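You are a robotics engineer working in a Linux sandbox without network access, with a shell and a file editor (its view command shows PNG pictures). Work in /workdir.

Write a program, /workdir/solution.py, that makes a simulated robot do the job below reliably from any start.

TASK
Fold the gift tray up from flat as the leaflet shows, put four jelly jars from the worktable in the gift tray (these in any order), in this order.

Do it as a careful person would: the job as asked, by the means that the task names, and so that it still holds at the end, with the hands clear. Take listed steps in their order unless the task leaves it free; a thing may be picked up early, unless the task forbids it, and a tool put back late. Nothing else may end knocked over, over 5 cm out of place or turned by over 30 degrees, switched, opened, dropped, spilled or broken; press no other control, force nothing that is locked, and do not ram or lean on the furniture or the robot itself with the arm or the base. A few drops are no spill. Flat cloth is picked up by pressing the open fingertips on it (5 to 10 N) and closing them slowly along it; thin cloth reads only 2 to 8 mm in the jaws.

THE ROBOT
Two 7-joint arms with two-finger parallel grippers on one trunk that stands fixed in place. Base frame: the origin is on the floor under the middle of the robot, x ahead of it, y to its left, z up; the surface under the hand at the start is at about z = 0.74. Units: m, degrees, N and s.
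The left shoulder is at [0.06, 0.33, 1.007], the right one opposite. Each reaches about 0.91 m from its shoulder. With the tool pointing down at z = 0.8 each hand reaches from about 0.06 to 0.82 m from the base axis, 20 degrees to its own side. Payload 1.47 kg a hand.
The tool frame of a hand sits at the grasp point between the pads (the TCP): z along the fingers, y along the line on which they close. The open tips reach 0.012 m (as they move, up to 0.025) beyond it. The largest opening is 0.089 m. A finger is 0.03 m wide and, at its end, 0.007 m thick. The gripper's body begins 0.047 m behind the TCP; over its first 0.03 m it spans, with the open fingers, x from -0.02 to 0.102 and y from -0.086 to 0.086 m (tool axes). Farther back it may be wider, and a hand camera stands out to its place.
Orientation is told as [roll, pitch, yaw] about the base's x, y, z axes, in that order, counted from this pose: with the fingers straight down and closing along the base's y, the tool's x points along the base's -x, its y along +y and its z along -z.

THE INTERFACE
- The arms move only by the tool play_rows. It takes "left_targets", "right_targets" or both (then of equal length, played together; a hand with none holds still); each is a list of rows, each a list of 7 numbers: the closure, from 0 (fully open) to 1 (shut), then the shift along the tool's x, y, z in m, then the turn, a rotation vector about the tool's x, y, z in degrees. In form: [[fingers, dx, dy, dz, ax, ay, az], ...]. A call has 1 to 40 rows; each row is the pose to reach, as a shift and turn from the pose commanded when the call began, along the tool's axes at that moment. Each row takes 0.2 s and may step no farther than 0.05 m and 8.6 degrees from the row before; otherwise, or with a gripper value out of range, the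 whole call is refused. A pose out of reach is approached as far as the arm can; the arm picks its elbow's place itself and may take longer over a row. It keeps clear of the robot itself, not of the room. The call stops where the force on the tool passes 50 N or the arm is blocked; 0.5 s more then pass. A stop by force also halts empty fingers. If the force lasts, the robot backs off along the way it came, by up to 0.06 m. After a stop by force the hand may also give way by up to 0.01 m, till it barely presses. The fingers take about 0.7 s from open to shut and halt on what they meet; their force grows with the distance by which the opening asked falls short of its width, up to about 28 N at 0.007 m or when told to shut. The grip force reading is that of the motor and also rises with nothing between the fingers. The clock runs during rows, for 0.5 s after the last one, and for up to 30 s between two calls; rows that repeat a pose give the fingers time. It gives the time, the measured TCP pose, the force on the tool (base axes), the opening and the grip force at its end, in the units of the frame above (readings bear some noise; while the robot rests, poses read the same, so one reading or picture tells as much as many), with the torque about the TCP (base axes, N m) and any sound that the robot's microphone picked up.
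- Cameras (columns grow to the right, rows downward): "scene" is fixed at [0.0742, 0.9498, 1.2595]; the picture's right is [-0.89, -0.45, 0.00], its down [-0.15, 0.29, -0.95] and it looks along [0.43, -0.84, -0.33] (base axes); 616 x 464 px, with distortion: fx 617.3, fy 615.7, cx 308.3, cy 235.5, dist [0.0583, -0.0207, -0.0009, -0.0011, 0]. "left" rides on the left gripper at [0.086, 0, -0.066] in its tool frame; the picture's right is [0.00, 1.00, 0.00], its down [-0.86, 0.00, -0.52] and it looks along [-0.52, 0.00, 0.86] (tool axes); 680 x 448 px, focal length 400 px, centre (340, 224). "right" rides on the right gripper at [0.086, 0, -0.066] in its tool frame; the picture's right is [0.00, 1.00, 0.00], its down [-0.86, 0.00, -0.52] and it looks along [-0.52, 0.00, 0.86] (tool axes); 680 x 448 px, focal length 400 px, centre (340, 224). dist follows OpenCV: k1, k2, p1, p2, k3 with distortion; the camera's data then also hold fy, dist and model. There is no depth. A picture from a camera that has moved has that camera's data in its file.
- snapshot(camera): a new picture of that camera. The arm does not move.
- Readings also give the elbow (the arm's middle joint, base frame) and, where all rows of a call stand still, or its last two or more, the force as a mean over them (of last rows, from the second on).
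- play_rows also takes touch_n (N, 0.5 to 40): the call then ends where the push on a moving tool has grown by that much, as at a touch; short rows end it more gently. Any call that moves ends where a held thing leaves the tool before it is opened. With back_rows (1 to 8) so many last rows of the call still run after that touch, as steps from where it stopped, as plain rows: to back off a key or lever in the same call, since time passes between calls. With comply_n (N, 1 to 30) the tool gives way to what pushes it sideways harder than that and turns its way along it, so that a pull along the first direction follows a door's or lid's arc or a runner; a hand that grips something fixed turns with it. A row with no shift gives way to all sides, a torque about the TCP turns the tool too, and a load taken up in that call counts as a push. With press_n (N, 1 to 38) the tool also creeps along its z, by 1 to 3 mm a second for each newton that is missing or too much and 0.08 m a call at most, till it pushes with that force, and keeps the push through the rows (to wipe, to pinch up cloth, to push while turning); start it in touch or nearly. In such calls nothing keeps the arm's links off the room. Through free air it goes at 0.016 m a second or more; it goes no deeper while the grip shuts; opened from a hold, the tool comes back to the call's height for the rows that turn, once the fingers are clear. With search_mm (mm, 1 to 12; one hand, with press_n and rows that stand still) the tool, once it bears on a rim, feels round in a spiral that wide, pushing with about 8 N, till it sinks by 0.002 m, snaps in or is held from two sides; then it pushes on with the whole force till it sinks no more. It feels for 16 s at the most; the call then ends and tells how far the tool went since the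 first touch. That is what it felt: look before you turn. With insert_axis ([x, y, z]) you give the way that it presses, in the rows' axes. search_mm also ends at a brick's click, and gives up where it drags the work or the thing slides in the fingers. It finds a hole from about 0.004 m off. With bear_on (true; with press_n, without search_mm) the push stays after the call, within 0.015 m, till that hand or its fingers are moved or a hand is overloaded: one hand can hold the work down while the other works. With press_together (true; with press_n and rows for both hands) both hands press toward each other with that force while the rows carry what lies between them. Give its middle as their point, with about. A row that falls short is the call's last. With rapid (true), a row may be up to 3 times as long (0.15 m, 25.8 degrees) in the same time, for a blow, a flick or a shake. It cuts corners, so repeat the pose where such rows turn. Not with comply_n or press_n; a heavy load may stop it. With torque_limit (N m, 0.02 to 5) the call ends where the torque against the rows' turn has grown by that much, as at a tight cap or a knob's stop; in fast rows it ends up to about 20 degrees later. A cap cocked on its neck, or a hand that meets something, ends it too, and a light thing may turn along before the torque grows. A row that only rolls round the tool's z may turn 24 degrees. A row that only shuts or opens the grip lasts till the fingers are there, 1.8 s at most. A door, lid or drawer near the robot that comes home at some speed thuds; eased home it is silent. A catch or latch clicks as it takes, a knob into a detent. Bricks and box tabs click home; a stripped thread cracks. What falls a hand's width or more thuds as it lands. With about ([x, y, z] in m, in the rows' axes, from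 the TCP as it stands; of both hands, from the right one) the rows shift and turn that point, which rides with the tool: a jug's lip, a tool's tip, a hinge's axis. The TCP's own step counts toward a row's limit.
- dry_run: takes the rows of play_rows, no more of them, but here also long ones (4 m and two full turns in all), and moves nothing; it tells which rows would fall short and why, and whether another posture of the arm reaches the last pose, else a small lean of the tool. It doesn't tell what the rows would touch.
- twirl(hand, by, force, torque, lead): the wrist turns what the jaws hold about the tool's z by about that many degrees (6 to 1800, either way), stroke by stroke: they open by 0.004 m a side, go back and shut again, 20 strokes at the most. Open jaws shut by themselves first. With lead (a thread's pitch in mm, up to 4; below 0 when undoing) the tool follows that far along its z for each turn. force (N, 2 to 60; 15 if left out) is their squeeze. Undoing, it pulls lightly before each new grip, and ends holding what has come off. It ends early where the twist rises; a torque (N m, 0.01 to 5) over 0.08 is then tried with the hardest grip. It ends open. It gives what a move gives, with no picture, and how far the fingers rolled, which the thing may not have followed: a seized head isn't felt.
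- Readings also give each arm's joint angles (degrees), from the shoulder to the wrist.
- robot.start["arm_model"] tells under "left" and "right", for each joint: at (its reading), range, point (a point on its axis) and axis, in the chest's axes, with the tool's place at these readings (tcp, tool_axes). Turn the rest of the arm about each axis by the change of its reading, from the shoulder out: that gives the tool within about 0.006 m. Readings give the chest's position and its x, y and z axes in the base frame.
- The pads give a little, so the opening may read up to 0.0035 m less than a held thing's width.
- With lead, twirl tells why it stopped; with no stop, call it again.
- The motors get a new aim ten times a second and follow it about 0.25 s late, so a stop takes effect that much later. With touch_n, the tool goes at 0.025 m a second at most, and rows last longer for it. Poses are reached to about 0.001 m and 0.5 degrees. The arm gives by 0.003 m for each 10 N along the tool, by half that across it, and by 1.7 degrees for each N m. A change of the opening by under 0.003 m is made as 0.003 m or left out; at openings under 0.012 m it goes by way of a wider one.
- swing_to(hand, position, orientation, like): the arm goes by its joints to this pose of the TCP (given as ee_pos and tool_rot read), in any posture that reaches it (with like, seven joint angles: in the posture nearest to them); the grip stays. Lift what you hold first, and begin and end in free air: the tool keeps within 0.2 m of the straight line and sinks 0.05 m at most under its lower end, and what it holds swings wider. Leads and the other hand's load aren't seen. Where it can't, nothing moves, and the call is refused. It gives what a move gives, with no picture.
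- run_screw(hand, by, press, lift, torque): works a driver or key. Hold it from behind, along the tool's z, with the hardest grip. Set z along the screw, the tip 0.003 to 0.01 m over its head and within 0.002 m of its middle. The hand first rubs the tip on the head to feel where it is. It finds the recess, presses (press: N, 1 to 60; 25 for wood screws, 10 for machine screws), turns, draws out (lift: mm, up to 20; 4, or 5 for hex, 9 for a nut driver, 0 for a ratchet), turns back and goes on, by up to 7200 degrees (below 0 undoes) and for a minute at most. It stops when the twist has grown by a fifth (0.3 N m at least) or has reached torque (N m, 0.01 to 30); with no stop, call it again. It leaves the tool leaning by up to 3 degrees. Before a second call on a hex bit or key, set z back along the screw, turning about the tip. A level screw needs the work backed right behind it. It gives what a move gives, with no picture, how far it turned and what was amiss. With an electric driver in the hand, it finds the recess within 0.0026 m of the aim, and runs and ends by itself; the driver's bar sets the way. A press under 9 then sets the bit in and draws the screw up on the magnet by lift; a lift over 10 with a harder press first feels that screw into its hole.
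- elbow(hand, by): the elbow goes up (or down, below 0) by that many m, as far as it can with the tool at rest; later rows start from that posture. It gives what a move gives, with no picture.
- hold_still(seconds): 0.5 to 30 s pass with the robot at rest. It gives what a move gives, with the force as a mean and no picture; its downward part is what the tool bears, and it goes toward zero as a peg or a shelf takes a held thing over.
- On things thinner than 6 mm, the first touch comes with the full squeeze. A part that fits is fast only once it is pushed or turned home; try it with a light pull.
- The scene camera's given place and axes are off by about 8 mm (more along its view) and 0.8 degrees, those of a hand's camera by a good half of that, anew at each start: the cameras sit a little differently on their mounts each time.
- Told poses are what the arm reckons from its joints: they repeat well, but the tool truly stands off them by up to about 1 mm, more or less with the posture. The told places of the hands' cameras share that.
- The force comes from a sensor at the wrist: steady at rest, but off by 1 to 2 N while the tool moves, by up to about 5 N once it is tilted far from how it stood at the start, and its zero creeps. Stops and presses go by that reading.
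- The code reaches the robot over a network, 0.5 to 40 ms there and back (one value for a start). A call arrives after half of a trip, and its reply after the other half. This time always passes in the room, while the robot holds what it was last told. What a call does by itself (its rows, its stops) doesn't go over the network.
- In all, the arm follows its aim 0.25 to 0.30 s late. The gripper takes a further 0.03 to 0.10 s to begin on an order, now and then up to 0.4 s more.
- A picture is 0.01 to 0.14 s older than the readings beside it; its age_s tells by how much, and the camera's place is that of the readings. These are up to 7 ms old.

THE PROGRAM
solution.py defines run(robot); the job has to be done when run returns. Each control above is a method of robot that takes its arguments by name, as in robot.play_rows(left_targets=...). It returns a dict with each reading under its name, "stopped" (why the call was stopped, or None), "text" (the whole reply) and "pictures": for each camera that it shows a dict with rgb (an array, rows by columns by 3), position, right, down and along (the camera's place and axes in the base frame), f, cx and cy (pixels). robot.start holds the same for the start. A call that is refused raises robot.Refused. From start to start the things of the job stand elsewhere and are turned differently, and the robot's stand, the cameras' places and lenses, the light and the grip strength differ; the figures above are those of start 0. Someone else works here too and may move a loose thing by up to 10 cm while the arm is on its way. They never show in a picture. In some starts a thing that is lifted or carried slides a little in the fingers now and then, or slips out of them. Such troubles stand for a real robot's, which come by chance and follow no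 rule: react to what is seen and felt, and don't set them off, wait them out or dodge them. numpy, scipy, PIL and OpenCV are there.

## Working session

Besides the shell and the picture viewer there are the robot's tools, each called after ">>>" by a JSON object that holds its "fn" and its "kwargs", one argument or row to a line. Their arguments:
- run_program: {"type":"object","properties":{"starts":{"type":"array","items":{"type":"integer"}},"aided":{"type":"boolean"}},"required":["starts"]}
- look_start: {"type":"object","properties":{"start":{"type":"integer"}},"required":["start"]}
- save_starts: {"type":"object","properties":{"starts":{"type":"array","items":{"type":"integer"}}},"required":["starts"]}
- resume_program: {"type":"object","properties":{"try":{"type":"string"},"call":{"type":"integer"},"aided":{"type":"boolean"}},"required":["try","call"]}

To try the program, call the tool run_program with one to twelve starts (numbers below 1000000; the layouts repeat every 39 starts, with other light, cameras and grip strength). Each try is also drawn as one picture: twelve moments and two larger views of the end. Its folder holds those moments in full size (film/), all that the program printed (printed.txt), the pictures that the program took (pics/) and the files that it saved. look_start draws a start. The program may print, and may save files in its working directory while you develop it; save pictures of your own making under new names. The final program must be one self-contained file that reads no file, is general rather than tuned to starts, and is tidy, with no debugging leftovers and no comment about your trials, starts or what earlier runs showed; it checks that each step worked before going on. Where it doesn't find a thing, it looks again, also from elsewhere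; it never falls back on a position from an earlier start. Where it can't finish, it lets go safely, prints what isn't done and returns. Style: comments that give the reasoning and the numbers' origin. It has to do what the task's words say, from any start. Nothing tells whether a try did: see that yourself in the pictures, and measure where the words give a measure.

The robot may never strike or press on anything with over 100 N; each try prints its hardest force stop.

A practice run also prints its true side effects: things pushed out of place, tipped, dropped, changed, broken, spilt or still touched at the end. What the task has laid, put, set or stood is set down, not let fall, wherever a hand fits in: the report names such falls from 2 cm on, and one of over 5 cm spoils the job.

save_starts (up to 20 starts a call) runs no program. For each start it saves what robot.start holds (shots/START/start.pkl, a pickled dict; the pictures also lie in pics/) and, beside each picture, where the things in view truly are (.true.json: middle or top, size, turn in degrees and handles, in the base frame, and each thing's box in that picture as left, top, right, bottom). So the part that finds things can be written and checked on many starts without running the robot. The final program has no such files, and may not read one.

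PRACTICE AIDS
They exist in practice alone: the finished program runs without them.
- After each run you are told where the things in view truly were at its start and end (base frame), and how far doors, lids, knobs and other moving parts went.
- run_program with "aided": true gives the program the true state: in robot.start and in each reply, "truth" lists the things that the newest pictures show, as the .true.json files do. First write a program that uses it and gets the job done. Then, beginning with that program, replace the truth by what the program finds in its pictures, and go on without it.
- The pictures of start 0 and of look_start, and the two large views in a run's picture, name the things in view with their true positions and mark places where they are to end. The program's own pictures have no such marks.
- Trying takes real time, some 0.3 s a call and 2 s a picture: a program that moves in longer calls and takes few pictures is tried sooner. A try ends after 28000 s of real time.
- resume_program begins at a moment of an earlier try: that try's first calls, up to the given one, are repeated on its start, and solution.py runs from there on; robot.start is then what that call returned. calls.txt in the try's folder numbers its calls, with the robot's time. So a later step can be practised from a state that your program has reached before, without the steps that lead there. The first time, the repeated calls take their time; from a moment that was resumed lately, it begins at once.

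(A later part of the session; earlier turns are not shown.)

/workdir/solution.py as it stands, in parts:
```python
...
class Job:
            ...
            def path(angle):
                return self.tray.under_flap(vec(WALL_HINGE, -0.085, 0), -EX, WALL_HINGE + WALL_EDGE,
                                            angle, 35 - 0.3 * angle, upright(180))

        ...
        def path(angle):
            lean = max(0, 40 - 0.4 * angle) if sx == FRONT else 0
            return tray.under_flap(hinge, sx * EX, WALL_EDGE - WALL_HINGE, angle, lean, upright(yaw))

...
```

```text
truly, parts that move: gift tray left front ear turns from 90 (shut) to 0 (open) degrees: 0 at the start, -68.1 to 148.9 on the way, 89.6 at the end; gift tray front wall turns from 90 (shut) to 0 (open) degrees: 0 at the start, 0 to 157.5 on the way, 89.4 at the end; gift tray left outer wall turns from 90 (shut) to 0 (open) degrees: 0 at the start, 0 to 90.5 on the way, 89.5 at the end; gift tray left wall top turns from 90 (shut) to 0 (open) degrees: 0 at the start, 0 to 98.6 on the way, 93.2 at the end; gift tray left inner wall turns from 90 (shut) to 0 (open) degrees: 0 at the start, 0 to 108.4 on the way, 86.1 at the end; gift tray right front ear turns from 90 (shut) to 0 (open) degrees: 0 at the start, -68.1 to 148.2 on the way, 89.6 at the end; gift tray left back ear turns from 90 (shut) to 0 (open) degrees: 0 at the start, -69.8 to 149.8 on the way, 89.6 at the end; gift tray right inner wall turns from 90 (shut) to 0 (open) degrees: 0 at the start, 0 to 107 on the way, 85.5 at the end

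start 5009: the program ran to its end; ended at 916 s after 388 calls; force stops 0; side effects: none; picture: runs/053_start5009/film.png
truly, at the start (base frame, m): gift tray middle [0.603, 0.168, 0.741], turned -116.0 degrees; jelly jar middle [0.817, 0.084, 0.768], turned -90.0 degrees; gift tray inside top [0.607, 0.166, 0.743], turned -116.0 degrees; jelly jar middle [0.802, 0.232, 0.768], turned -69.0 degrees; jelly jar middle [0.81, -0.022, 0.768], turned -118.0 degrees; jelly jar middle [0.822, 0.151, 0.768], turned -77.0 degrees; gift tray front wall middle [0.519, 0.209, 0.741], turned to 0.0 degrees (shut 90.0, open 0.0); gift tray left front ear middle [0.579, 0.329, 0.741], turned to 0.0 degrees (shut 90.0, open 0.0); gift tray right inner wall middle [0.519, -0.007, 0.741], turned to 0.0 degrees (shut 90.0, open 0.0); gift tray right wall top middle [0.531, 0.02, 0.741], turned to 0.0 degrees (shut 90.0, open 0.0); gift tray right front ear middle [0.462, 0.087, 0.741], turned to 0.0 degrees (shut 90.0, open 0.0); gift tray left outer wall middle [0.662, 0.29, 0.741], turned to 0.0 degrees (shut 90.0, open 0.0); gift tray right outer wall middle [0.544, 0.047, 0.741], turned to 0.0 degrees (shut 90.0, open 0.0); gift tray left wall top middle [0.675, 0.317, 0.741], turned to 0.0 degrees (shut 90.0, open 0.0); gift tray left inner wall middle [0.688, 0.343, 0.741], turned to 0.0 degrees (shut 90.0, open 0.0); gift tray right back ear middle [0.627, 0.007, 0.741], turned to 0.0 degrees (shut 90.0, open 0.0)
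truly, at the end (base frame, m): gift tray middle [0.525, 0.012, 0.741], turned -90.0 degrees; jelly jar middle [0.558, 0.054, 0.771], turned -99.0 degrees; gift tray inside top [0.529, 0.012, 0.743], turned -90.0 degrees; jelly jar middle [0.557, -0.031, 0.771], turned -85.0 degrees; jelly jar middle [0.506, 0.054, 0.771], turned -72.0 degrees; jelly jar middle [0.506, -0.03, 0.771], turned -77.0 degrees; gift tray left wall top middle [0.526, 0.117, 0.794], turned to 92.8 degrees (shut 90.0, open 0.0); gift tray right wall top middle [0.524, -0.093, 0.794], turned to 92.5 degrees (shut 90.0, open 0.0); gift tray left front ear middle [0.489, 0.117, 0.767], turned to 89.6 degrees (shut 90.0, open 0.0); gift tray left outer wall middle [0.526, 0.121, 0.768], turned to 89.5 degrees (shut 90.0, open 0.0); gift tray right outer wall middle [0.524, -0.097, 0.768], turned to 89.5 degrees (shut 90.0, open 0.0); gift tray left inner wall middle [0.526, 0.113, 0.768], turned to 86.4 degrees (shut 90.0, open 0.0); gift tray right inner wall middle [0.524, -0.089, 0.768], turned to 86.7 degrees (shut 90.0, open 0.0); gift tray left back ear middle [0.563, 0.117, 0.767], turned to 89.6 degrees (shut 90.0, open 0.0); gift tray right back ear middle [0.562, -0.093, 0.767], turned to 89.6 degrees (shut 90.0, open 0.0); chew tower leaflet middle [0.731, -0.37, 0.873], turned 90.0 degrees
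truly, parts that move: gift tray front wall turns from 90 (shut) to 0 (open) degrees: 0 at the start, 0 to 156.4 on the way, 89.4 at the end; gift tray left front ear turns from 90 (shut) to 0 (open) degrees: 0 at the start, -64.5 to 152 on the way, 89.6 at the end; gift tray right inner wall turns from 90 (shut) to 0 (open) degrees: 0 at the start, 0 to 107.9 on the way, 86.7 at the end; gift tray right wall top turns from 90 (shut) to 0 (open) degrees: 0 at the start, 0 to 98.5 on the way, 92.5 at the end; gift tray right front ear turns from 90 (shut) to 0 (open) degrees: 0 at the start, -64.5 to 146.8 on the way, 89.6 at the end; gift tray left outer wall turns from 90 (shut) to 0 (open) degrees: 0 at the start, 0 to 90.5 on the way, 89.5 at the end; gift tray right outer wall turns from 90 (shut) to 0 (open) degrees: 0 at the start, 0 to 90.5 on the way, 89.5 at the end; gift tray left wall top turns from 90 (shut) to 0 (open) degrees: 0 at the start, 0 to 98.7 on the way, 92.8 at the end

start 5010: the program ran to its end; ended at 942 s after 402 calls; force stops 0; side effects: none; picture: runs/053_start5010/film.png
truly, at the start (base frame, m): gift tray middle [0.586, 0.089, 0.742], turned -129.0 degrees; jelly jar middle [0.778, 0.02, 0.768], turned -95.0 degrees; gift tray inside top [0.589, 0.086, 0.743], turned -129.0 degrees; jelly jar middle [0.772, 0.187, 0.768], turned -71.0 degrees; jelly jar middle [0.767, -0.117, 0.768], turned -114.0 degrees; jelly jar middle [0.784, 0.094, 0.768], turned -106.0 degrees; gift tray right inner wall middle [0.464, -0.062, 0.742], turned to 0.0 degrees (shut 90.0, open 0.0); gift tray front wall middle [0.514, 0.147, 0.742], turned to -0.0 degrees (shut 90.0, open 0.0); gift tray right wall top middle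 [0.482, -0.039, 0.742], turned to -0.0 degrees (shut 90.0, open 0.0); gift tray right outer wall middle [0.501, -0.016, 0.742], turned to 0.0 degrees (shut 90.0, open 0.0); gift tray right front ear middle [0.43, 0.042, 0.742], turned to 0.0 degrees (shut 90.0, open 0.0); gift tray right back ear middle [0.573, -0.074, 0.741], turned to 0.0 degrees (shut 90.0, open 0.0); gift tray left front ear middle [0.599, 0.251, 0.742], turned to 0.0 degrees (shut 90.0, open 0.0); gift tray left outer wall middle [0.671, 0.193, 0.741], turned to -0.0 degrees (shut 90.0, open 0.0); gift tray left wall top middle [0.69, 0.217, 0.741], turned to 0.0 degrees (shut 90.0, open 0.0); gift tray back wall middle [0.658, 0.03, 0.741], turned to 0.0 degrees (shut 90.0, open 0.0)
truly, at the end (base frame, m): gift tray middle [0.521, 0.01, 0.741], turned -90.0 degrees; jelly jar middle [0.555, 0.053, 0.771], turned -89.0 degrees; gift tray inside top [0.525, 0.009, 0.743], turned -90.0 degrees; jelly jar middle [0.553, -0.034, 0.771], turned -67.0 degrees; jelly jar middle [0.502, 0.052, 0.771], turned -71.0 degrees; jelly jar middle [0.502, -0.032, 0.771], turned -100.0 degrees; gift tray left wall top middle [0.522, 0.115, 0.794], turned to 92.8 degrees (shut 90.0, open 0.0); gift tray right wall top middle [0.521, -0.096, 0.794], turned to 92.6 degrees (shut 90.0, open 0.0); gift tray left outer wall middle [0.522, 0.118, 0.768], turned to 89.5 degrees (shut 90.0, open 0.0); gift tray right outer wall middle [0.521, -0.099, 0.768], turned to 89.5 degrees (shut 90.0, open 0.0); gift tray left inner wall middle [0.522, 0.111, 0.768], turned to 86.4 degrees (shut 90.0, open 0.0); gift tray right inner wall middle [0.521, -0.092, 0.768], turned to 86.7 degrees (shut 90.0, open 0.0); gift tray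 right back ear middle [0.558, -0.096, 0.767], turned to 89.6 degrees (shut 90.0, open 0.0); gift tray left back ear middle [0.559, 0.114, 0.767], turned to 89.6 degrees (shut 90.0, open 0.0); chew tower leaflet middle [0.731, -0.42, 0.873], turned 90.0 degrees; gift tray front wall middle [0.455, 0.01, 0.768], turned to 89.4 degrees (shut 90.0, open 0.0)
truly, parts that move: gift tray right inner wall turns from 90 (shut) to 0 (open) degrees: 0 at the start, 0 to 108.8 on the way, 86.7 at the end; gift tray front wall turns from 90 (shut) to 0 (open) degrees: -0 at the start, -0 to 156.2 on the way, 89.4 at the end; gift tray right wall top turns from 90 (shut) to 0 (open) degrees: -0 at the start, -0 to 98.5 on the way, 92.6 at the end; gift tray right outer wall turns from 90 (shut) to 0 (open) degrees: 0 at the start, 0 to 90.5 on the way, 89.5 at the end; gift tray right front ear turns from 90 (shut) to 0 (open) degrees: 0 at the start, -63.7 to 146.8 on the way, 89.6 at the end; gift tray right back ear turns from 90 (shut) to 0 (open) degrees: 0 at the start, -70.9 to 146.6 on the way, 89.6 at the end; gift tray left front ear turns from 90 (shut) to 0 (open) degrees: 0 at the start, -63.7 to 150.4 on the way, 89.6 at the end; gift tray left outer wall turns from 90 (shut) to 0 (open) degrees: -0 at the start, -0 to 90.5 on the way, 89.5 at the end

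start 5011: the program ran to its end; ended at 950 s after 401 calls; force stops 0; side effects: none; picture: runs/053_start5011/film.png
truly, at the start (base frame, m): gift tray middle [0.519, -0.031, 0.741], turned 118.0 degrees; jelly jar middle [0.715, 0.002, 0.768], turned -73.0 degrees; gift tray inside top [0.516, -0.032, 0.743], turned 118.0 degrees; jelly jar middle [0.758, 0.109, 0.768], turned -102.0 degrees; jelly jar middle [0.759, -0.075, 0.768], turned -89.0 degrees; jelly jar middle [0.743, -0.151, 0.768], turned -136.0 degrees; gift tray left inner wall middle [0.61, -0.202, 0.741], turned to 0.0 degrees (shut 90.0, open 0.0); gift tray left wall top middle [0.596, -0.176, 0.741], turned to 0.0 degrees (shut 90.0, open 0.0); gift tray left back ear middle [0.501, -0.192, 0.741], turned to 0.0 degrees (shut 90.0, open 0.0); gift tray left outer wall middle [0.582, -0.15, 0.741], turned to 0.0 degrees (shut 90.0, open 0.0); gift tray left front ear middle [0.663, -0.107, 0.741], turned to 0.0 degrees (shut 90.0, open 0.0); gift tray right inner wall middle [0.429, 0.141, 0.741], turned to 0.0 degrees (shut 90.0, open 0.0); gift tray right wall top middle [0.442, 0.115, 0.741], turned to 0.0 degrees (shut 90.0, open 0.0); gift tray right outer wall middle [0.456, 0.089, 0.741], turned to 0.0 degrees (shut 90.0, open 0.0); gift tray right front ear middle [0.538, 0.131, 0.741], turned to 0.0 degrees (shut 90.0, open 0.0); gift tray back wall middle [0.437, -0.074, 0.741], turned to 0.0 degrees (shut 90.0, open 0.0)
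truly, at the end (base frame, m): gift tray middle [0.474, 0.01, 0.741], turned 89.0 degrees; jelly jar middle [0.507, 0.052, 0.771], turned -70.0 degrees; gift tray inside top [0.47, 0.01, 0.743], turned 89.0 degrees; jelly jar middle [0.503, -0.033, 0.771], turned -112.0 degrees; jelly jar middle [0.454, 0.051, 0.771], turned -99.0 degrees; jelly jar middle [0.453, -0.033, 0.771], turned -80.0 degrees; gift tray left wall top middle [0.471, -0.095, 0.794], turned to 92.9 degrees (shut 90.0, open 0.0); gift tray right wall top middle [0.476, 0.115, 0.794], turned to 93.2 degrees (shut 90.0, open 0.0); gift tray left back ear middle [0.434, -0.094, 0.767], turned to 89.6 degrees (shut 90.0, open 0.0); gift tray left outer wall middle [0.471, -0.099, 0.768], turned to 89.5 degrees (shut 90.0, open 0.0); gift tray right outer wall middle [0.476, 0.118, 0.768], turned to 89.5 degrees (shut 90.0, open 0.0); gift tray left inner wall middle [0.472, -0.091, 0.768], turned to 86.4 degrees (shut 90.0, open 0.0); gift tray right inner wall middle [0.476, 0.111, 0.768], turned to 86.1 degrees (shut 90.0, open 0.0); gift tray left front ear middle [0.509, -0.096, 0.767], turned to 89.6 degrees (shut 90.0, open 0.0); gift tray right front ear middle [0.513, 0.114, 0.767], turned to 89.6 degrees (shut 90.0, open 0.0); gift tray back wall middle [0.407, 0.011, 0.768], turned to 89.4 degrees (shut 90.0, open 0.0)
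truly, parts that move: gift tray left inner wall turns from 90 (shut) to 0 (open) degrees: 0 at the start, 0 to 108.9 on the way, 86.4 at the end; gift tray left wall top turns from 90 (shut) to 0 (open) degrees: 0 at the start, 0 to 98.7 on the way, 92.9 at the end; gift tray left back ear turns from 90 (shut) to 0 (open) degrees: 0 at the start, -62.5 to 148.3 on the way, 89.6 at the end; gift tray left outer wall turns from 90 (shut) to 0 (open) degrees: 0 at the start, 0 to 90.5 on the way, 89.5 at the end; gift tray left front ear turns from 90 (shut) to 0 (open) degrees: 0 at the start, -73.6 to 145.7 on the way, 89.6 at the end; gift tray right inner wall turns from 90 (shut) to 0 (open) degrees: 0 at the start, 0 to 108.4 on the way, 86.1 at the end; gift tray right wall top turns from 90 (shut) to 0 (open) degrees: 0 at the start, 0 to 98.7 on the way, 93.2 at the end; gift tray right outer wall turns from 90 (shut) to 0 (open) degrees: 0 at the start, 0 to 90.5 on the way, 89.5 at the end
```

```bash
cd /workdir; md5sum solution.py runs/053_start5000/solution.py; ls runs/053_start5000/film | tr '\n' ' '; echo; wc -c runs/053*/printed.txt | tail -13 | awk '{printf "%s ",$1}'; echo; head -3 runs/053_start5000/calls.txt; grep -h -v -E "^[0-9]+ [0-9.]+ s [a-z_]+$" runs/053*/calls.txt | head; ls runs/053_start5000/pics | tail -4; ls runs/053_start5000/pics | wc -l
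python3 - <<'E'
import glob,cv2,numpy as np
ims=[]
for d in sorted(glob.glob('runs/053*')):
    f=sorted(glob.glob(d+'/pics/*left.png')+glob.glob(d+'/pics/*right.png'))[-1]
    im=cv2.resize(cv2.imread(f),(408,269),interpolation=cv2.INTER_AREA); cv2.putText(im,d[-4:],(5,262),0,.7,(255,255,0),2); ims.append(im)
cv2.imwrite('dev/final_ends.png',np.vstack([np.hstack(ims[i:i+4]) for i in range(0,12,4)]))
E
```

```text
244f785437c363a30d97dc754e7d8188  solution.py
244f785437c363a30d97dc754e7d8188  runs/053_start5000/solution.py
00_0s.png 01_18s.png 02_61s.png 03_87s.png 04_112s.png 05_153s.png 06_242s.png 07_332s.png 08_418s.png 09_559s.png 10_789s.png 11_895s.png 
0 0 0 0 0 0 0 0 0 0 0 0 0 
1 0.0 s snapshot
2 0.1 s snapshot
3 0.1 s snapshot
414_right.json
414_right.png
421_right.json
421_right.png
148
```

View /workdir/dev/final_ends.png

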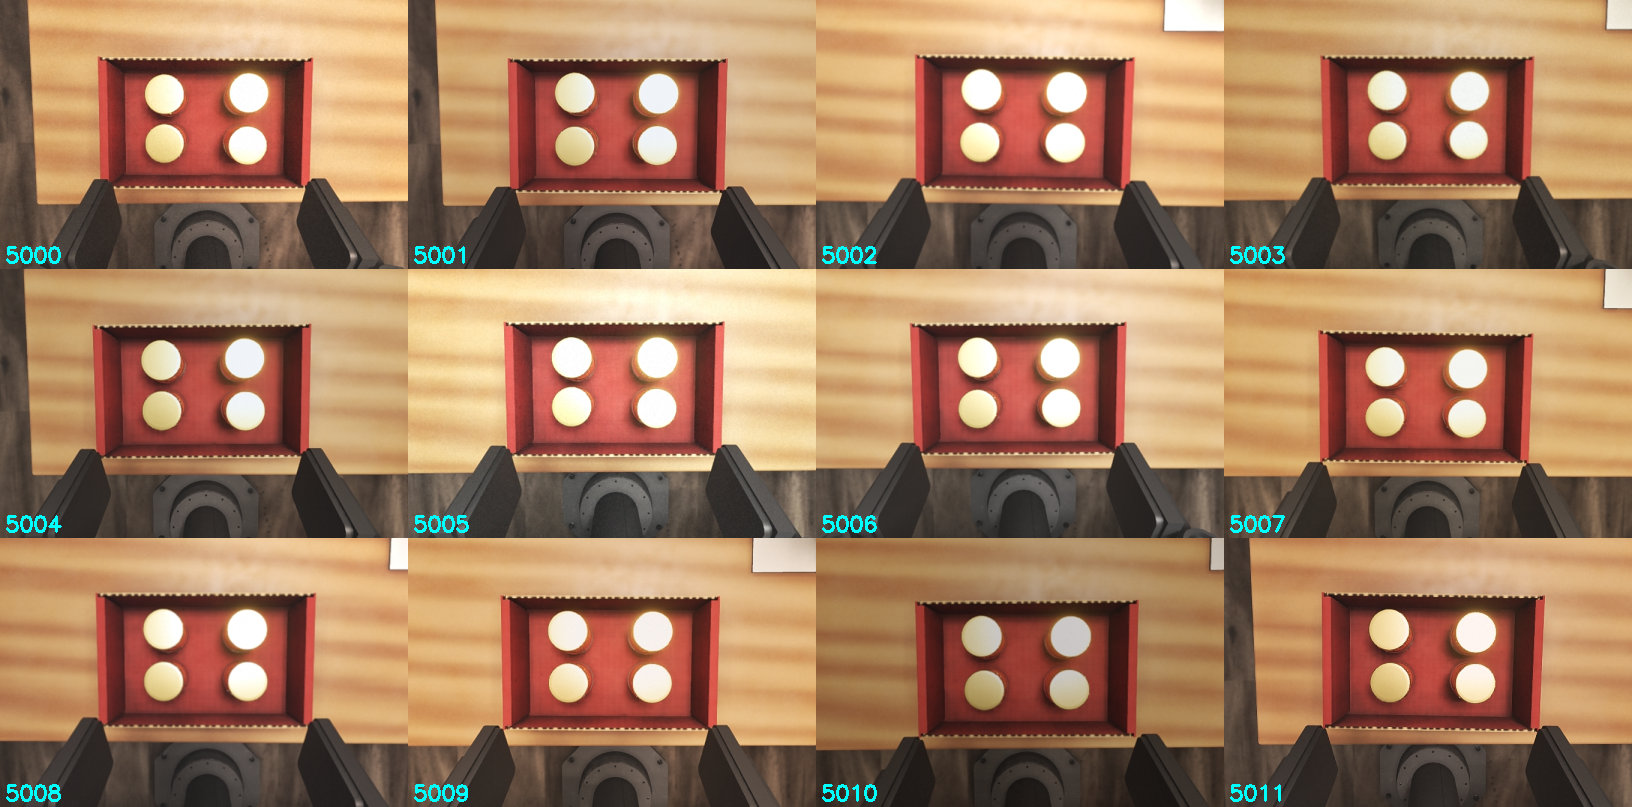

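View /workdir/runs/053_start5011/film.png

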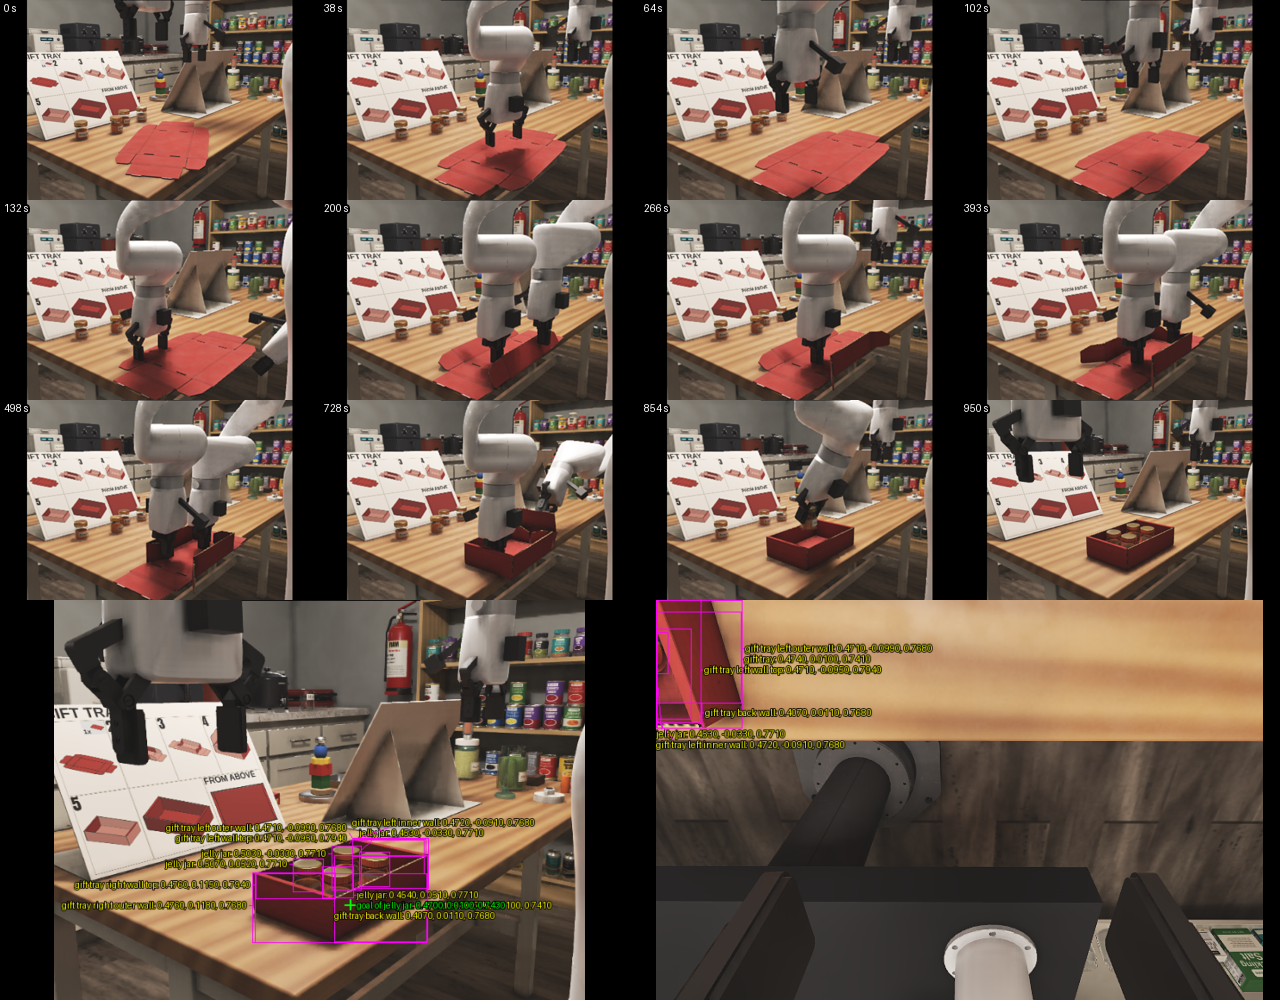

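```bash
cd /workdir && md5sum solution.py && wc -l solution.py && ls runs | tail -15 && ls runs/053_start5000 && head -40 runs/053_start5000/calls.txt && tail -130 runs/053_start5000/calls.txt | cut -c1-170
```

```text
244f785437c363a30d97dc754e7d8188  solution.py
1334 solution.py
052_start2037
052_start2038
052_start36
053_start5000
053_start5001
053_start5002
053_start5003
053_start5004
053_start5005
053_start5006
053_start5007
053_start5008
053_start5009
053_start5010
053_start5011
calls.txt
film
film.png
pics
printed.txt
solution.py
1 0.0 s snapshot
2 0.1 s snapshot
3 0.1 s snapshot
4 3.0 s play_rows
5 6.8 s swing_to
6 8.5 s play_rows
7 12.0 s swing_to
8 14.5 s play_rows
9 14.5 s snapshot
10 15.7 s play_rows
11 15.7 s snapshot
12 17.5 s play_rows
13 17.5 s snapshot
14 20.9 s play_rows
15 22.0 s play_rows
16 30.5 s play_rows
17 31.9 s play_rows
18 33.0 s play_rows
19 34.3 s play_rows
20 34.3 s snapshot
21 36.0 s play_rows
22 36.0 s snapshot
23 39.1 s play_rows
24 39.2 s snapshot
25 42.3 s play_rows
26 42.3 s snapshot
27 44.2 s play_rows
28 44.3 s snapshot
29 47.4 s play_rows
30 47.4 s snapshot
31 50.6 s play_rows
32 50.6 s snapshot
33 54.1 s play_rows
34 55.0 s swing_to
35 58.2 s play_rows
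36 58.2 s snapshot
37 61.3 s play_rows
38 61.3 s snapshot
39 64.5 s play_rows
40 64.5 s snapshot
247 642.5 s play_rows
248 642.5 s snapshot
249 645.9 s play_rows
250 647.0 s play_rows
251 648.1 s play_rows
252 649.4 s play_rows
253 651.5 s play_rows
254 651.5 s snapshot
255 654.4 s play_rows
256 658.1 s play_rows
257 658.8 s play_rows
258 667.3 s play_rows
259 669.2 s play_rows
260 684.7 s hold_still
261 688.8 s play_rows
262 689.7 s play_rows
263 691.4 s play_rows
264 691.4 s snapshot
265 705.7 s play_rows
266 708.9 s play_rows
267 710.0 s play_rows
268 711.5 s play_rows
269 712.8 s play_rows
270 713.9 s play_rows
271 714.9 s play_rows
272 715.8 s play_rows
273 717.0 s play_rows
274 718.2 s play_rows
275 719.5 s play_rows
276 722.6 s play_rows
277 724.1 s play_rows
278 725.4 s play_rows
279 726.4 s play_rows
280 727.9 s play_rows
281 729.6 s play_rows
282 731.3 s play_rows
283 732.6 s play_rows
284 733.9 s play_rows
285 733.9 s snapshot
286 748.2 s play_rows
287 749.3 s play_rows
288 752.0 s play_rows
289 754.1 s play_rows
290 757.7 s swing_to
291 760.0 s play_rows
292 760.0 s snapshot
293 761.9 s play_rows
294 761.9 s snapshot
295 765.3 s play_rows
296 766.4 s play_rows
297 769.6 s play_rows
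298 770.9 s play_rows
299 772.0 s play_rows
300 773.3 s play_rows
301 773.3 s snapshot
302 775.4 s play_rows
303 775.4 s snapshot
304 776.8 s play_rows
305 778.8 s play_rows
306 778.8 s snapshot
307 780.3 s play_rows
308 780.3 s snapshot
309 782.4 s play_rows
310 782.4 s snapshot
311 787.3 s play_rows
312 787.3 s snapshot
313 789.0 s play_rows
314 791.3 s play_rows
315 792.4 s play_rows
316 794.0 s play_rows
317 797.1 s play_rows
318 797.1 s snapshot
319 798.7 s play_rows
320 802.6 s play_rows
321 803.7 s play_rows
322 805.1 s play_rows
323 806.2 s play_rows
324 807.5 s play_rows
325 807.5 s snapshot
326 811.5 s play_rows
327 814.6 s play_rows
328 814.6 s snapshot
329 816.3 s play_rows
330 818.8 s play_rows
331 820.4 s play_rows
332 821.9 s play_rows
333 824.4 s play_rows
334 824.5 s snapshot
335 825.9 s play_rows
336 829.6 s play_rows
337 830.9 s play_rows
338 832.3 s play_rows
339 833.4 s play_rows
340 834.7 s play_rows
341 834.7 s snapshot
342 838.9 s play_rows
343 839.8 s swing_to
344 843.8 s play_rows
345 843.8 s snapshot
346 845.6 s play_rows
347 847.9 s play_rows
348 849.0 s play_rows
349 850.5 s play_rows
350 853.0 s play_rows
351 853.0 s snapshot
352 854.1 s play_rows
353 858.0 s play_rows
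354 859.2 s play_rows
355 860.5 s play_rows
356 861.6 s play_rows
357 862.7 s play_rows
358 862.7 s snapshot
359 866.6 s play_rows
360 870.5 s play_rows
361 870.5 s snapshot
362 872.2 s play_rows
363 874.5 s play_rows
364 875.9 s play_rows
365 877.4 s play_rows
366 880.1 s play_rows
367 880.1 s snapshot
368 881.5 s play_rows
369 885.3 s play_rows
370 886.4 s play_rows
371 887.7 s play_rows
372 888.8 s play_rows
373 890.1 s play_rows
374 890.1 s snapshot
375 892.2 s play_rows
376 895.4 s play_rows
```

```bash
cd /workdir && grep -n "^def \|^class \|^    def " solution.py | tail -80
```

```text
386:    def fit(scans):
397:def search_tray(views, state):
404:    def cover(pose):
427:def table_edge_points(view):
449:def find_table_edge(views):
465:def find_lids(views, height, least=0.6):
476:    def ring(layers, radius, angle):
523:class Arms:
526:    def __init__(self, robot):
531:    def pose(self, hand):
535:    def opening(self, hand):
538:    def force(self, hand):
541:    def boxes(self):
544:    def call(self, control, **arguments):
552:    def wait(self, seconds):
555:    def move(self, hand, *way, step=0.04, turn=8, **options):
585:    def take_stock(self, hand):
589:    def travel(self, hand, *way, **options):
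595:    def settle(self, hand, yaw):
609:    def rise(self, hand, height):
616:    def ease_off(self, hand):
621:def sweep(path, start, end, step=6):
626:class Tray:
629:    def __init__(self):
633:    def axes(self):
637:    def origin(self):
640:    def to_room(self, point):
643:    def from_room(self, point):
646:    def tip(self, point, axes, opening=0.0, offset=(0, 0, 0)):
651:    def under_flap(self, hinge, outward, length, angle, lean, facing):
664:    def behind_ear(self, sx, sy, angle):
676:    def pad(self, which, sy, x, out, z, lean, opening, up_the_pad=0.0):
684:    def under_end(self, sy, x_start, angle):
705:def leaning(heading, lean):
710:def stretch(hand, place, axes):
716:def plan_grasp(jar, others, failed):
721:    def cost(plan):
758:class Job:
761:    def __init__(self, robot):
774:    def view(self, camera):
778:    def search(self):
782:    def view_from(self, hand, yaw, height, along=0.0):
794:    def look(self, hand, *scans):
813:    def calibrate(self, hand):
831:    def measure_edge(self, views):
836:    def behind_edge(self, point):
842:    def park(self, hand, yaw=None):
854:    def land(self, hand, x, y, opening):
865:    def drag(self, hand, setback):
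889:    def slide(self, hand, setback, slack):
908:    def hold(self, hand, x, y, opening, force):
920:    def let_go(self):
926:    def at_edge(self, sy=0):
933:    def secure(self, worker, yaw, force, overhang=0, spot=0.003, opening=0.0):
961:    def approach(self, hand, pose, beside):
969:    def prepare(self):
989:    def crease_back_wall(self):
1015:    def fold_wall(self, sx):
1058:    def fold_ear(self, hand, sx):
1080:    def raise_end(self, hand):
1096:    def roll_end(self, hand):
1120:    def press_tabs(self, hand):
1129:    def fold_end(self, hand):
1153:    def fold_walls(self):
1158:    def fold_ears(self):
1163:    def fold_ends(self):
1167:    def slide_back(self):
1176:    def in_tray(self, jar):
1180:    def survey(self):
1196:    def spot_tray(self, hand):
1206:    def look_into_tray(self, hand):
1216:    def count_jars(self, hand, brought):
1223:    def has_jar(self, hand):
1227:    def pick(self, hand, jar, heading, lean):
1250:    def lower(self, hand):
1257:    def release(self, hand):
1261:    def set_in(self, hand, lean):
1283:    def fill(self):
1309:    def withdraw(self):
1320:def run(robot):
```

View /workdir/dev/final_ends.png

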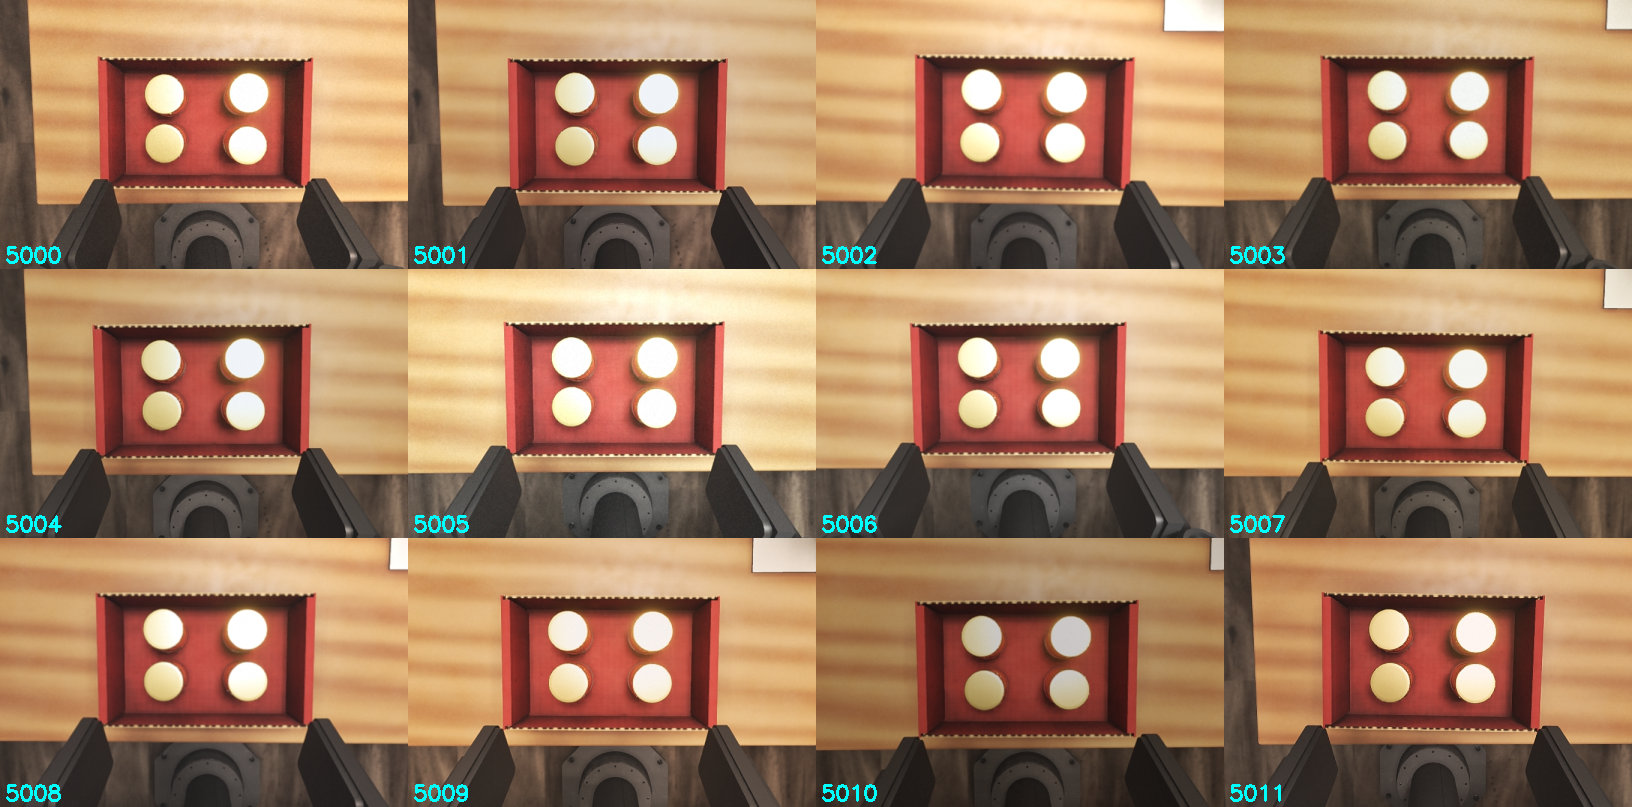

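```bash
cd /workdir && sed -n 1165,1334p solution.py
```

```text
            self.fold_end(hand)

    def slide_back(self):
        """Slides the tray back, till all of it stands 4 cm from the table's edge."""
        self.let_go()
        for hand in SIDE:
            self.park(hand, 180)
        self.slide('left', WALL_HINGE + 0.04, 0.012)

    # ---- filling

    def in_tray(self, jar):
        x, y, _ = np.abs(self.tray.from_room(vec(*jar, TABLE)))
        return x < WALL_HINGE and y < END_HINGE

    def survey(self):
        """The hand that has looked, and the jars on the table that are still needed, the nearest first."""
        # The hand stays short of the leaflets, and leans so that its camera looks 17 degrees ahead.
        for hand, ahead, ys in (('left', 0.2, (0.15, 0.03, -0.09)), ('left', 0.12, (-0.11, 0.0, 0.17, 0.28)),
                                ('right', 0.2, (-0.15, -0.03, 0.09)), ('left', 0.22, (0.26, 0.1, -0.05))):
            self.park(OTHER[hand])
            self.arms.rise(hand, 0.12)
            views = []
            for y in ys:
                self.arms.travel(hand, Pose(vec(self.edge[0] + ahead, y, TABLE + 0.25), leaning(0, 48), OPEN))
                views.append(self.view(hand))
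            jars = [jar for jar in find_lids(views, TABLE + JAR_HEIGHT) if not self.in_tray(jar)]
            if jars:
                return hand, sorted(jars[:len(SPOTS) - len(self.placed)], key=lambda jar: jar[0])
        raise Unfinished('no other upright jar is to be seen')

    def spot_tray(self, hand):
        """Measures the folded tray from where the hand is. Gives the view, or None if it isn't there."""
        view = self.view(hand)
        state = fit_edges([view], {**self.tray.state, **FOLDED}, POSE_SPREAD, reaches=(20, 10, 5))
        share, count = agreement(view, state, 5)
        if share < 0.7 or count < 40:
            return None
        self.tray.state = state
        return view

    def look_into_tray(self, hand):
        """A view from straight over the folded tray, which is searched for if it has been moved."""
        self.arms.rise(hand, 0.1)
        for height in (0.2, 0.24, 0.18, 0.28):
            self.arms.travel(hand, Pose(self.tray.to_room(vec(-0.04, 0, height)), leaning(0, 28)))
            if view := self.spot_tray(hand):
                return view
            self.search()
        raise Unfinished('the tray is not to be made out')

    def count_jars(self, hand, brought):
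        """Notes where jars stand in the tray: no more than were brought, as glare can mimic a lid."""
        self.arms.rise(hand, 0.12)
        self.arms.move(hand, Pose(opening=OPEN))
        lids = find_lids([self.look_into_tray(hand)], TABLE + CARD + JAR_HEIGHT)
        self.placed = [self.tray.from_room(vec(*jar, TABLE))[:2] for jar in lids if self.in_tray(jar)][:brought]

    def has_jar(self, hand):
        """The pads give by up to 3.5 mm, so a jar reads 0.039 to 0.043, or 0.035 by its lid."""
        return self.arms.aim[hand].opening == 0 and 0.033 < self.arms.opening(hand) < 0.047

    def pick(self, hand, jar, heading, lean):
        """Takes a jar and lifts it over the tray's walls. False if it is gone or has slipped out."""
        arms = self.arms
        # From here the camera sees the lid from straight above, clear of the fingers.
        over = vec(*(jar - 0.03 * vec(*cos_sin(heading))), TABLE + GRIP_HEIGHT + 0.09)
        # The hand goes straight ahead to it, as leaflets stand close beside the jars.
        entry = vec(self.edge[0] + 0.1, jar[1], TABLE + 0.2)
        arms.travel(hand, Pose(entry, leaning(0, 28), JAR_OPENING), Pose(over, leaning(heading, lean)))
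        # A faint lid will do here, since its place is known.
        lids = find_lids([self.view(hand)], TABLE + JAR_HEIGHT, least=0.35)
        seen = [lid for lid in lids if np.linalg.norm(lid - jar) < 0.015]
        if not seen:
            # It was moved, or glare hides it. If a new survey has shown it there again, it is the glare.
            seen = [jar for place in self.unseen if np.linalg.norm(place - jar) < 0.005]
            self.unseen.append(jar)
        if seen:
            place = vec(*seen[0], TABLE + GRIP_HEIGHT)
            if arms.travel(hand, Pose(place + 0.045 * EZ)) and arms.move(hand, Pose(place), touch_n=6):
                arms.move(hand, Pose(opening=0.0), Pose())
            if self.has_jar(hand):
                arms.move(hand, Pose(place + CARRY * EZ), Pose(), step=0.02)
        return self.has_jar(hand)

    def lower(self, hand):
        """Lowers a jar till it touches. True if it then stands on the table or the tray's base."""
        arms = self.arms
        arms.move(hand, Pose(vec(*arms.aim[hand].place[:2], TABLE + GRIP_HEIGHT - 0.006)), touch_n=5)
        # It may have slid down in the fingers a little; a wall or another jar is 53 mm higher.
        return arms.pose(hand)[0][2] < TABLE + GRIP_HEIGHT + 0.028

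    def release(self, hand):
        self.arms.move(hand, Pose(opening=JAR_OPENING), Pose())
        self.arms.rise(hand, 0.12)

    def set_in(self, hand, lean):
        """Stands the jar on the free spot, after a look whether the tray is still there."""
        arms, tray = self.arms, self.tray
        # The first spot that is free; failing that, the one farthest from the jars that are in.
        spot = max(SPOTS, key=lambda spot: min([0.046] + [np.linalg.norm(spot - jar) for jar in self.placed]))

        def over(x):
            return Pose(tray.to_room(vec(x, spot[1], GRIP_HEIGHT + CARRY)), leaning(tray.state['turn'], lean))

        for _ in range(4):
            # The more the hand leans, the farther back it has to be to see the tray past the jar.
            arms.travel(hand, over(-0.02 - 0.002 * (lean - 28)))
            if not self.has_jar(hand):
                return
            if not self.spot_tray(hand):
                self.look_into_tray(hand)
            arms.travel(hand, over(spot[0]))
            if not self.has_jar(hand) or self.lower(hand) or not self.has_jar(hand):
                return
            arms.move(hand, over(spot[0]))
        raise Unfinished('a jar finds no place in the tray')

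    def fill(self):
        """Stands the jars in the tray one by one, and counts them after each."""
        hand, loose, failed, brought = 'left', [], [], 0
        self.look_into_tray(hand)
        for _ in range(16):
            if len(self.placed) >= len(SPOTS):
                return
            if not loose:
                hand, loose = self.survey()
            jar, before = loose.pop(0), len(self.placed)
            idle, (hand, heading, lean) = hand, plan_grasp(jar, loose, failed)
            if idle != hand:
                self.park(idle)
            carried = self.pick(hand, jar, heading, lean)
            if carried:
                self.set_in(hand, lean)
            self.release(hand)
            if carried:
                brought += 1
                self.count_jars(hand, brought)
            if len(self.placed) > before:
                failed = []
            else:       # it was moved, couldn't be reached or has slipped out, so look afresh
                loose, failed = [], failed + [(hand, heading)]
        raise Unfinished('a jar can not be brought into the tray')

    def withdraw(self):
        """Sets down what is held, lets go of the tray and takes both hands clear."""
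        self.let_go()
        for hand in SIDE:
            if self.has_jar(hand):
                self.lower(hand)
                self.release(hand)
        for hand in SIDE:
            self.park(hand)


def run(robot):
    job = Job(robot)
    steps = {'bring the blank to the edge': job.prepare,
             'fold the long walls up': job.fold_walls,
             'fold the ears in': job.fold_ears,
             'roll the ends over and lock them': job.fold_ends,
             'slide the tray back': job.slide_back,
             'put the jars in': job.fill}
    try:
        for name in list(steps):
            steps[name]()
            del steps[name]
    except (Unfinished, robot.Refused) as trouble:
        print(f'Stopped: {trouble}. Not done: {"; ".join(steps)}. Jars in the tray: {len(job.placed)} of 4.')
    job.withdraw()
```

```bash
cd /workdir && for d in runs/053_start50*; do cmp -s $d/solution.py solution.py && echo -n "same " ; echo -n "$d "; awk '{c=$4; s=s (c=="snapshot"?"S":c=="play_rows"?".":c=="swing_to"?"w":c=="hold_still"?"H":"?")} END{print length(s), substr(s,255)}' $d/calls.txt; done; ls runs/053_start5010/pics | tail -40; cat runs/053_start5010/pics/$(ls runs/053_start5010/pics | grep json | tail -1)
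```

```text
same runs/053_start5000 376 .....H...S....................S....w.S.S......S.S..S.S.S.S.....S......S..S.....S......S.w.S.....S......S..S.....S......S..
same runs/053_start5001 382 .S...............S....................S....w.S.S......S.S..S.S.S.S.....S......S.S.....S......S.S.....S......S..S.....S......S..w
same runs/053_start5002 375 S.....H...S.....................S....w.S.S......S.S..S.S.S.S.....S......S.S.....S......S.S.....S......S.S.....S......S.w.
same runs/053_start5003 373 .....H...S....................S....w.S.S......S.S..S.S.S.S.....S......S.S.....S......S.S.....S......S.S.....S......S.w.
same runs/053_start5004 392 .S.....H...S....................S....w.S.S......S.S..S.S.S.w.S...w.S.S.S.S.....S......S..S.....S......S.w.S.....S......S.S.....S......S..w
same runs/053_start5005 389 w.S.S.....S.....H...S....................S....w.S.S.......S.S..S.S.S.w.S.....S......S.w.S.....S......S.S.....S......S.S.....S......S.w.
same runs/053_start5006 377 S.....H...S....................S....w.S.S......S.S..S.S.S.S.....S......S..S.....S......S.w.S.....S......S.S.....S......S.w.
same runs/053_start5007 374 S.....H...S....................S....w.S.S......S.S..S.S.S.S.....S......S.S.....S......S.S.....S......S.S.....S......S.w.
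same runs/053_start5008 375 S.....H...S....................S....w.S.S......S.S..S.S.S.S.....S......S.S.....S......S.S.....S......S.w.S.....S......S..
same runs/053_start5009 388 S.....H...S....................S....w.S.S......S.S..S.S.S.S.......S.S.S.S.....S......S.S.....S......S.S.....S......S.S.....S......S.w.
same runs/053_start5010 402 .S.S.....S.....H...S.....................S....w.S.S......S.S..S.S.S.w.S.....S......S.w.S.....S......S.S.......S.S.S.S.....S......S.S.....S......S.w.
same runs/053_start5011 401 w.S.S.....S.....H...S...............S....................S....w.S.S......S.S..S.S.S.S.....S......S..S.....S......S..S.....S......S.S.....S......S..
361_left.json
361_left.png
364_left.json
364_left.png
366_left.json
366_left.png
368_left.json
368_left.png
373_right.json
373_right.png
379_right.json
379_right.png
386_right.json
386_right.png
390_left.json
390_left.png
396_left.json
396_left.png
404_left.json
404_left.png
406_left.json
406_left.png
414_left.json
414_left.png
416_left.json
416_left.png
418_left.json
418_left.png
420_left.json
420_left.png
426_left.json
426_left.png
434_left.json
434_left.png
436_left.json
436_left.png
442_left.json
442_left.png
449_left.json
449_left.png
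{"position": [0.5286, 0.011, 1.0382], "right": [0.0049, -1.0, -0.0023], "down": [-0.9987, -0.0049, 0.0507], "along": [-0.0507, 0.002, -0.9987], "f": 399.9, "cx": 340.0, "cy": 224.0, "age_s": 0.109}
```

```bash
cd /workdir && python3 - <<'E'
import re,glob,json,cv2,numpy as np,os,sys
sys.path.insert(0,'/workdir')
def calls(s):
    return [l.split() for l in open(f'runs/053_start{s}/calls.txt')]
for s,pat in ((5004,r'S\.\.\.w\.S\.S\.S\.S'),(5009,r'S\.{7}S\.S\.S\.S'),(5010,r'S\.{7}S\.S\.S\.S')):
    c=calls(s)
    st=''.join({'snapshot':'S','play_rows':'.','swing_to':'w','hold_still':'H'}.get(x[3],'?') for x in c)
    m=[m for m in re.finditer(pat,st)][-1]
    print(s,m.start()+1,m.end())
    for i in range(m.start(),m.end()+6):
        print('  ',c[i][0],c[i][3],round(float(c[i][1])-float(c[i-1][1]),1))
    n0=st[:m.start()].count('S'); 
    pics=sorted(glob.glob(f'runs/053_start{s}/pics/*.png'))
    print(len(pics),st.count('S'),n0)
    off=len(pics)-st.count('S')
    sel=pics[off+n0-(3 if s!=5010 else 0):off+n0+5]
    if s==5010:
        m0=[m for m in re.finditer(r'S\.\.S\.S\.S',st)][-1]
        k=st[:m0.start()].count('S')+1
        sel=pics[off+k:off+k+3]+sel
    ims=[]
    for p in sel:
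        im=cv2.imread(p); im=cv2.resize(im,(476,314)); cv2.putText(im,f'{s} '+os.path.basename(p),(5,20),0,0.6,(255,255,0),2); ims.append(im)
    cv2.imwrite(f'dev/repick_{s}.png',np.vstack([np.hstack(ims[:4]),np.hstack(ims[4:8])]))
E
sed -n 585,620p solution.py; sed -n 842,853p solution.py
```

```text
5004 316 328
   316 snapshot 0.0
   317 play_rows 1.6
   318 play_rows 0.9
   319 play_rows 3.0
   320 swing_to 1.1
   321 play_rows 2.0
   322 snapshot 0.0
   323 play_rows 1.6
   324 snapshot 0.0
   325 play_rows 1.5
   326 snapshot 0.0
   327 play_rows 5.2
   328 snapshot 0.0
   329 play_rows 1.8
   330 play_rows 2.3
   331 play_rows 1.4
   332 play_rows 1.5
   333 play_rows 2.2
   334 snapshot 0.0
78 75 59
5009 313 327
   313 snapshot 0.0
   314 play_rows 1.8
   315 play_rows 2.4
   316 play_rows 1.5
   317 play_rows 1.4
   318 play_rows 1.4
   319 play_rows 1.1
   320 play_rows 2.0
   321 snapshot 0.0
   322 play_rows 1.6
   323 snapshot 0.0
   324 play_rows 1.5
   325 snapshot 0.0
   326 play_rows 4.6
   327 snapshot 0.0
   328 play_rows 2.0
   329 play_rows 2.4
   330 play_rows 1.1
   331 play_rows 1.6
   332 play_rows 2.6
   333 snapshot 0.0
78 75 59
5010 357 371
   357 snapshot 0.0
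   358 play_rows 1.9
   359 play_rows 2.3
   360 play_rows 1.4
   361 play_rows 1.3
   362 play_rows 1.4
   363 play_rows 1.1
   364 play_rows 2.0
   365 snapshot 0.0
   366 play_rows 1.5
   367 snapshot 0.0
   368 play_rows 2.2
   369 snapshot 0.0
   370 play_rows 5.2
   371 snapshot 0.0
   372 play_rows 1.9
   373 play_rows 2.4
   374 play_rows 1.3
   375 play_rows 1.6
   376 play_rows 1.7
   377 snapshot 0.0
80 77 67
    def take_stock(self, hand):
        """Counts further rows from where the hand is read to be."""
        self.aim[hand] = Pose(*self.pose(hand), self.aim[hand].opening)

    def travel(self, hand, *way, **options):
        """A move through free air. Rows are relative, so it ends by clearing what errors add up."""
        arrived = self.move(hand, *way, Pose(), **options)
        self.take_stock(hand)
        return arrived

    def settle(self, hand, yaw):
        """Swings an arm that waits at its side into its plain posture, with the hand at yaw 0 or 180.

        Under rows the upper arm gathers a twist, and at first the wrist may be wound either way.
        """
        plain = vec(0, -25, 0, 136, 0, 68, yaw - 175)       # as read there; -175 is the wrist's stop
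        if np.abs(self.readings[hand + '_joint angles'] - plain)[[2, 6]].max() > 12:
            try:
                self.call('swing_to', hand=hand, position=self.readings[hand + '_ee_pos'],
                          orientation=[0, 0, yaw], like=plain.tolist())
            except self.robot.Refused:
                return      # the next rows then turn the hand, only with less room to spare
            self.take_stock(hand)

    def rise(self, hand, height):
        """Lifts the fingertips straight up to this height over the table, if they are lower."""
        aim = self.aim[hand]
        climb = TABLE + height + tip_length(aim.opening) - aim.place[2]
        if climb > 0.002:
            self.travel(hand, shifted(aim, climb * EZ))

    def ease_off(self, hand):
        """Ends a press. The firmest bends the arm by about 12 mm, so this leaves the tips 2 cm clear."""
        self.travel(hand, shifted(self.aim[hand], 0.035 * EZ), step=0.012)


    def park(self, hand, yaw=None):
        """Takes a hand out to its side, and turns it there to yaw 0 or 180 if asked."""
        self.arms.rise(hand, 0.09)
        # Near the table's edge nothing stands in the camera's way; 0.36 until the edge is known.
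        place = vec(self.edge[0] + 0.04 if self.edge else 0.36, WORK_Y + 0.3 * SIDE[hand], TABLE + 0.25)
        # Straight back first, since a slanting way would brush what stands beside the jars.
        back = vec(place[0], self.arms.aim[hand].place[1], place[2])
        self.arms.travel(hand, Pose(back, upright(self.facing[hand])), Pose(place))
        if yaw is not None:
            self.facing[hand] = yaw
        self.arms.settle(hand, self.facing[hand])
```

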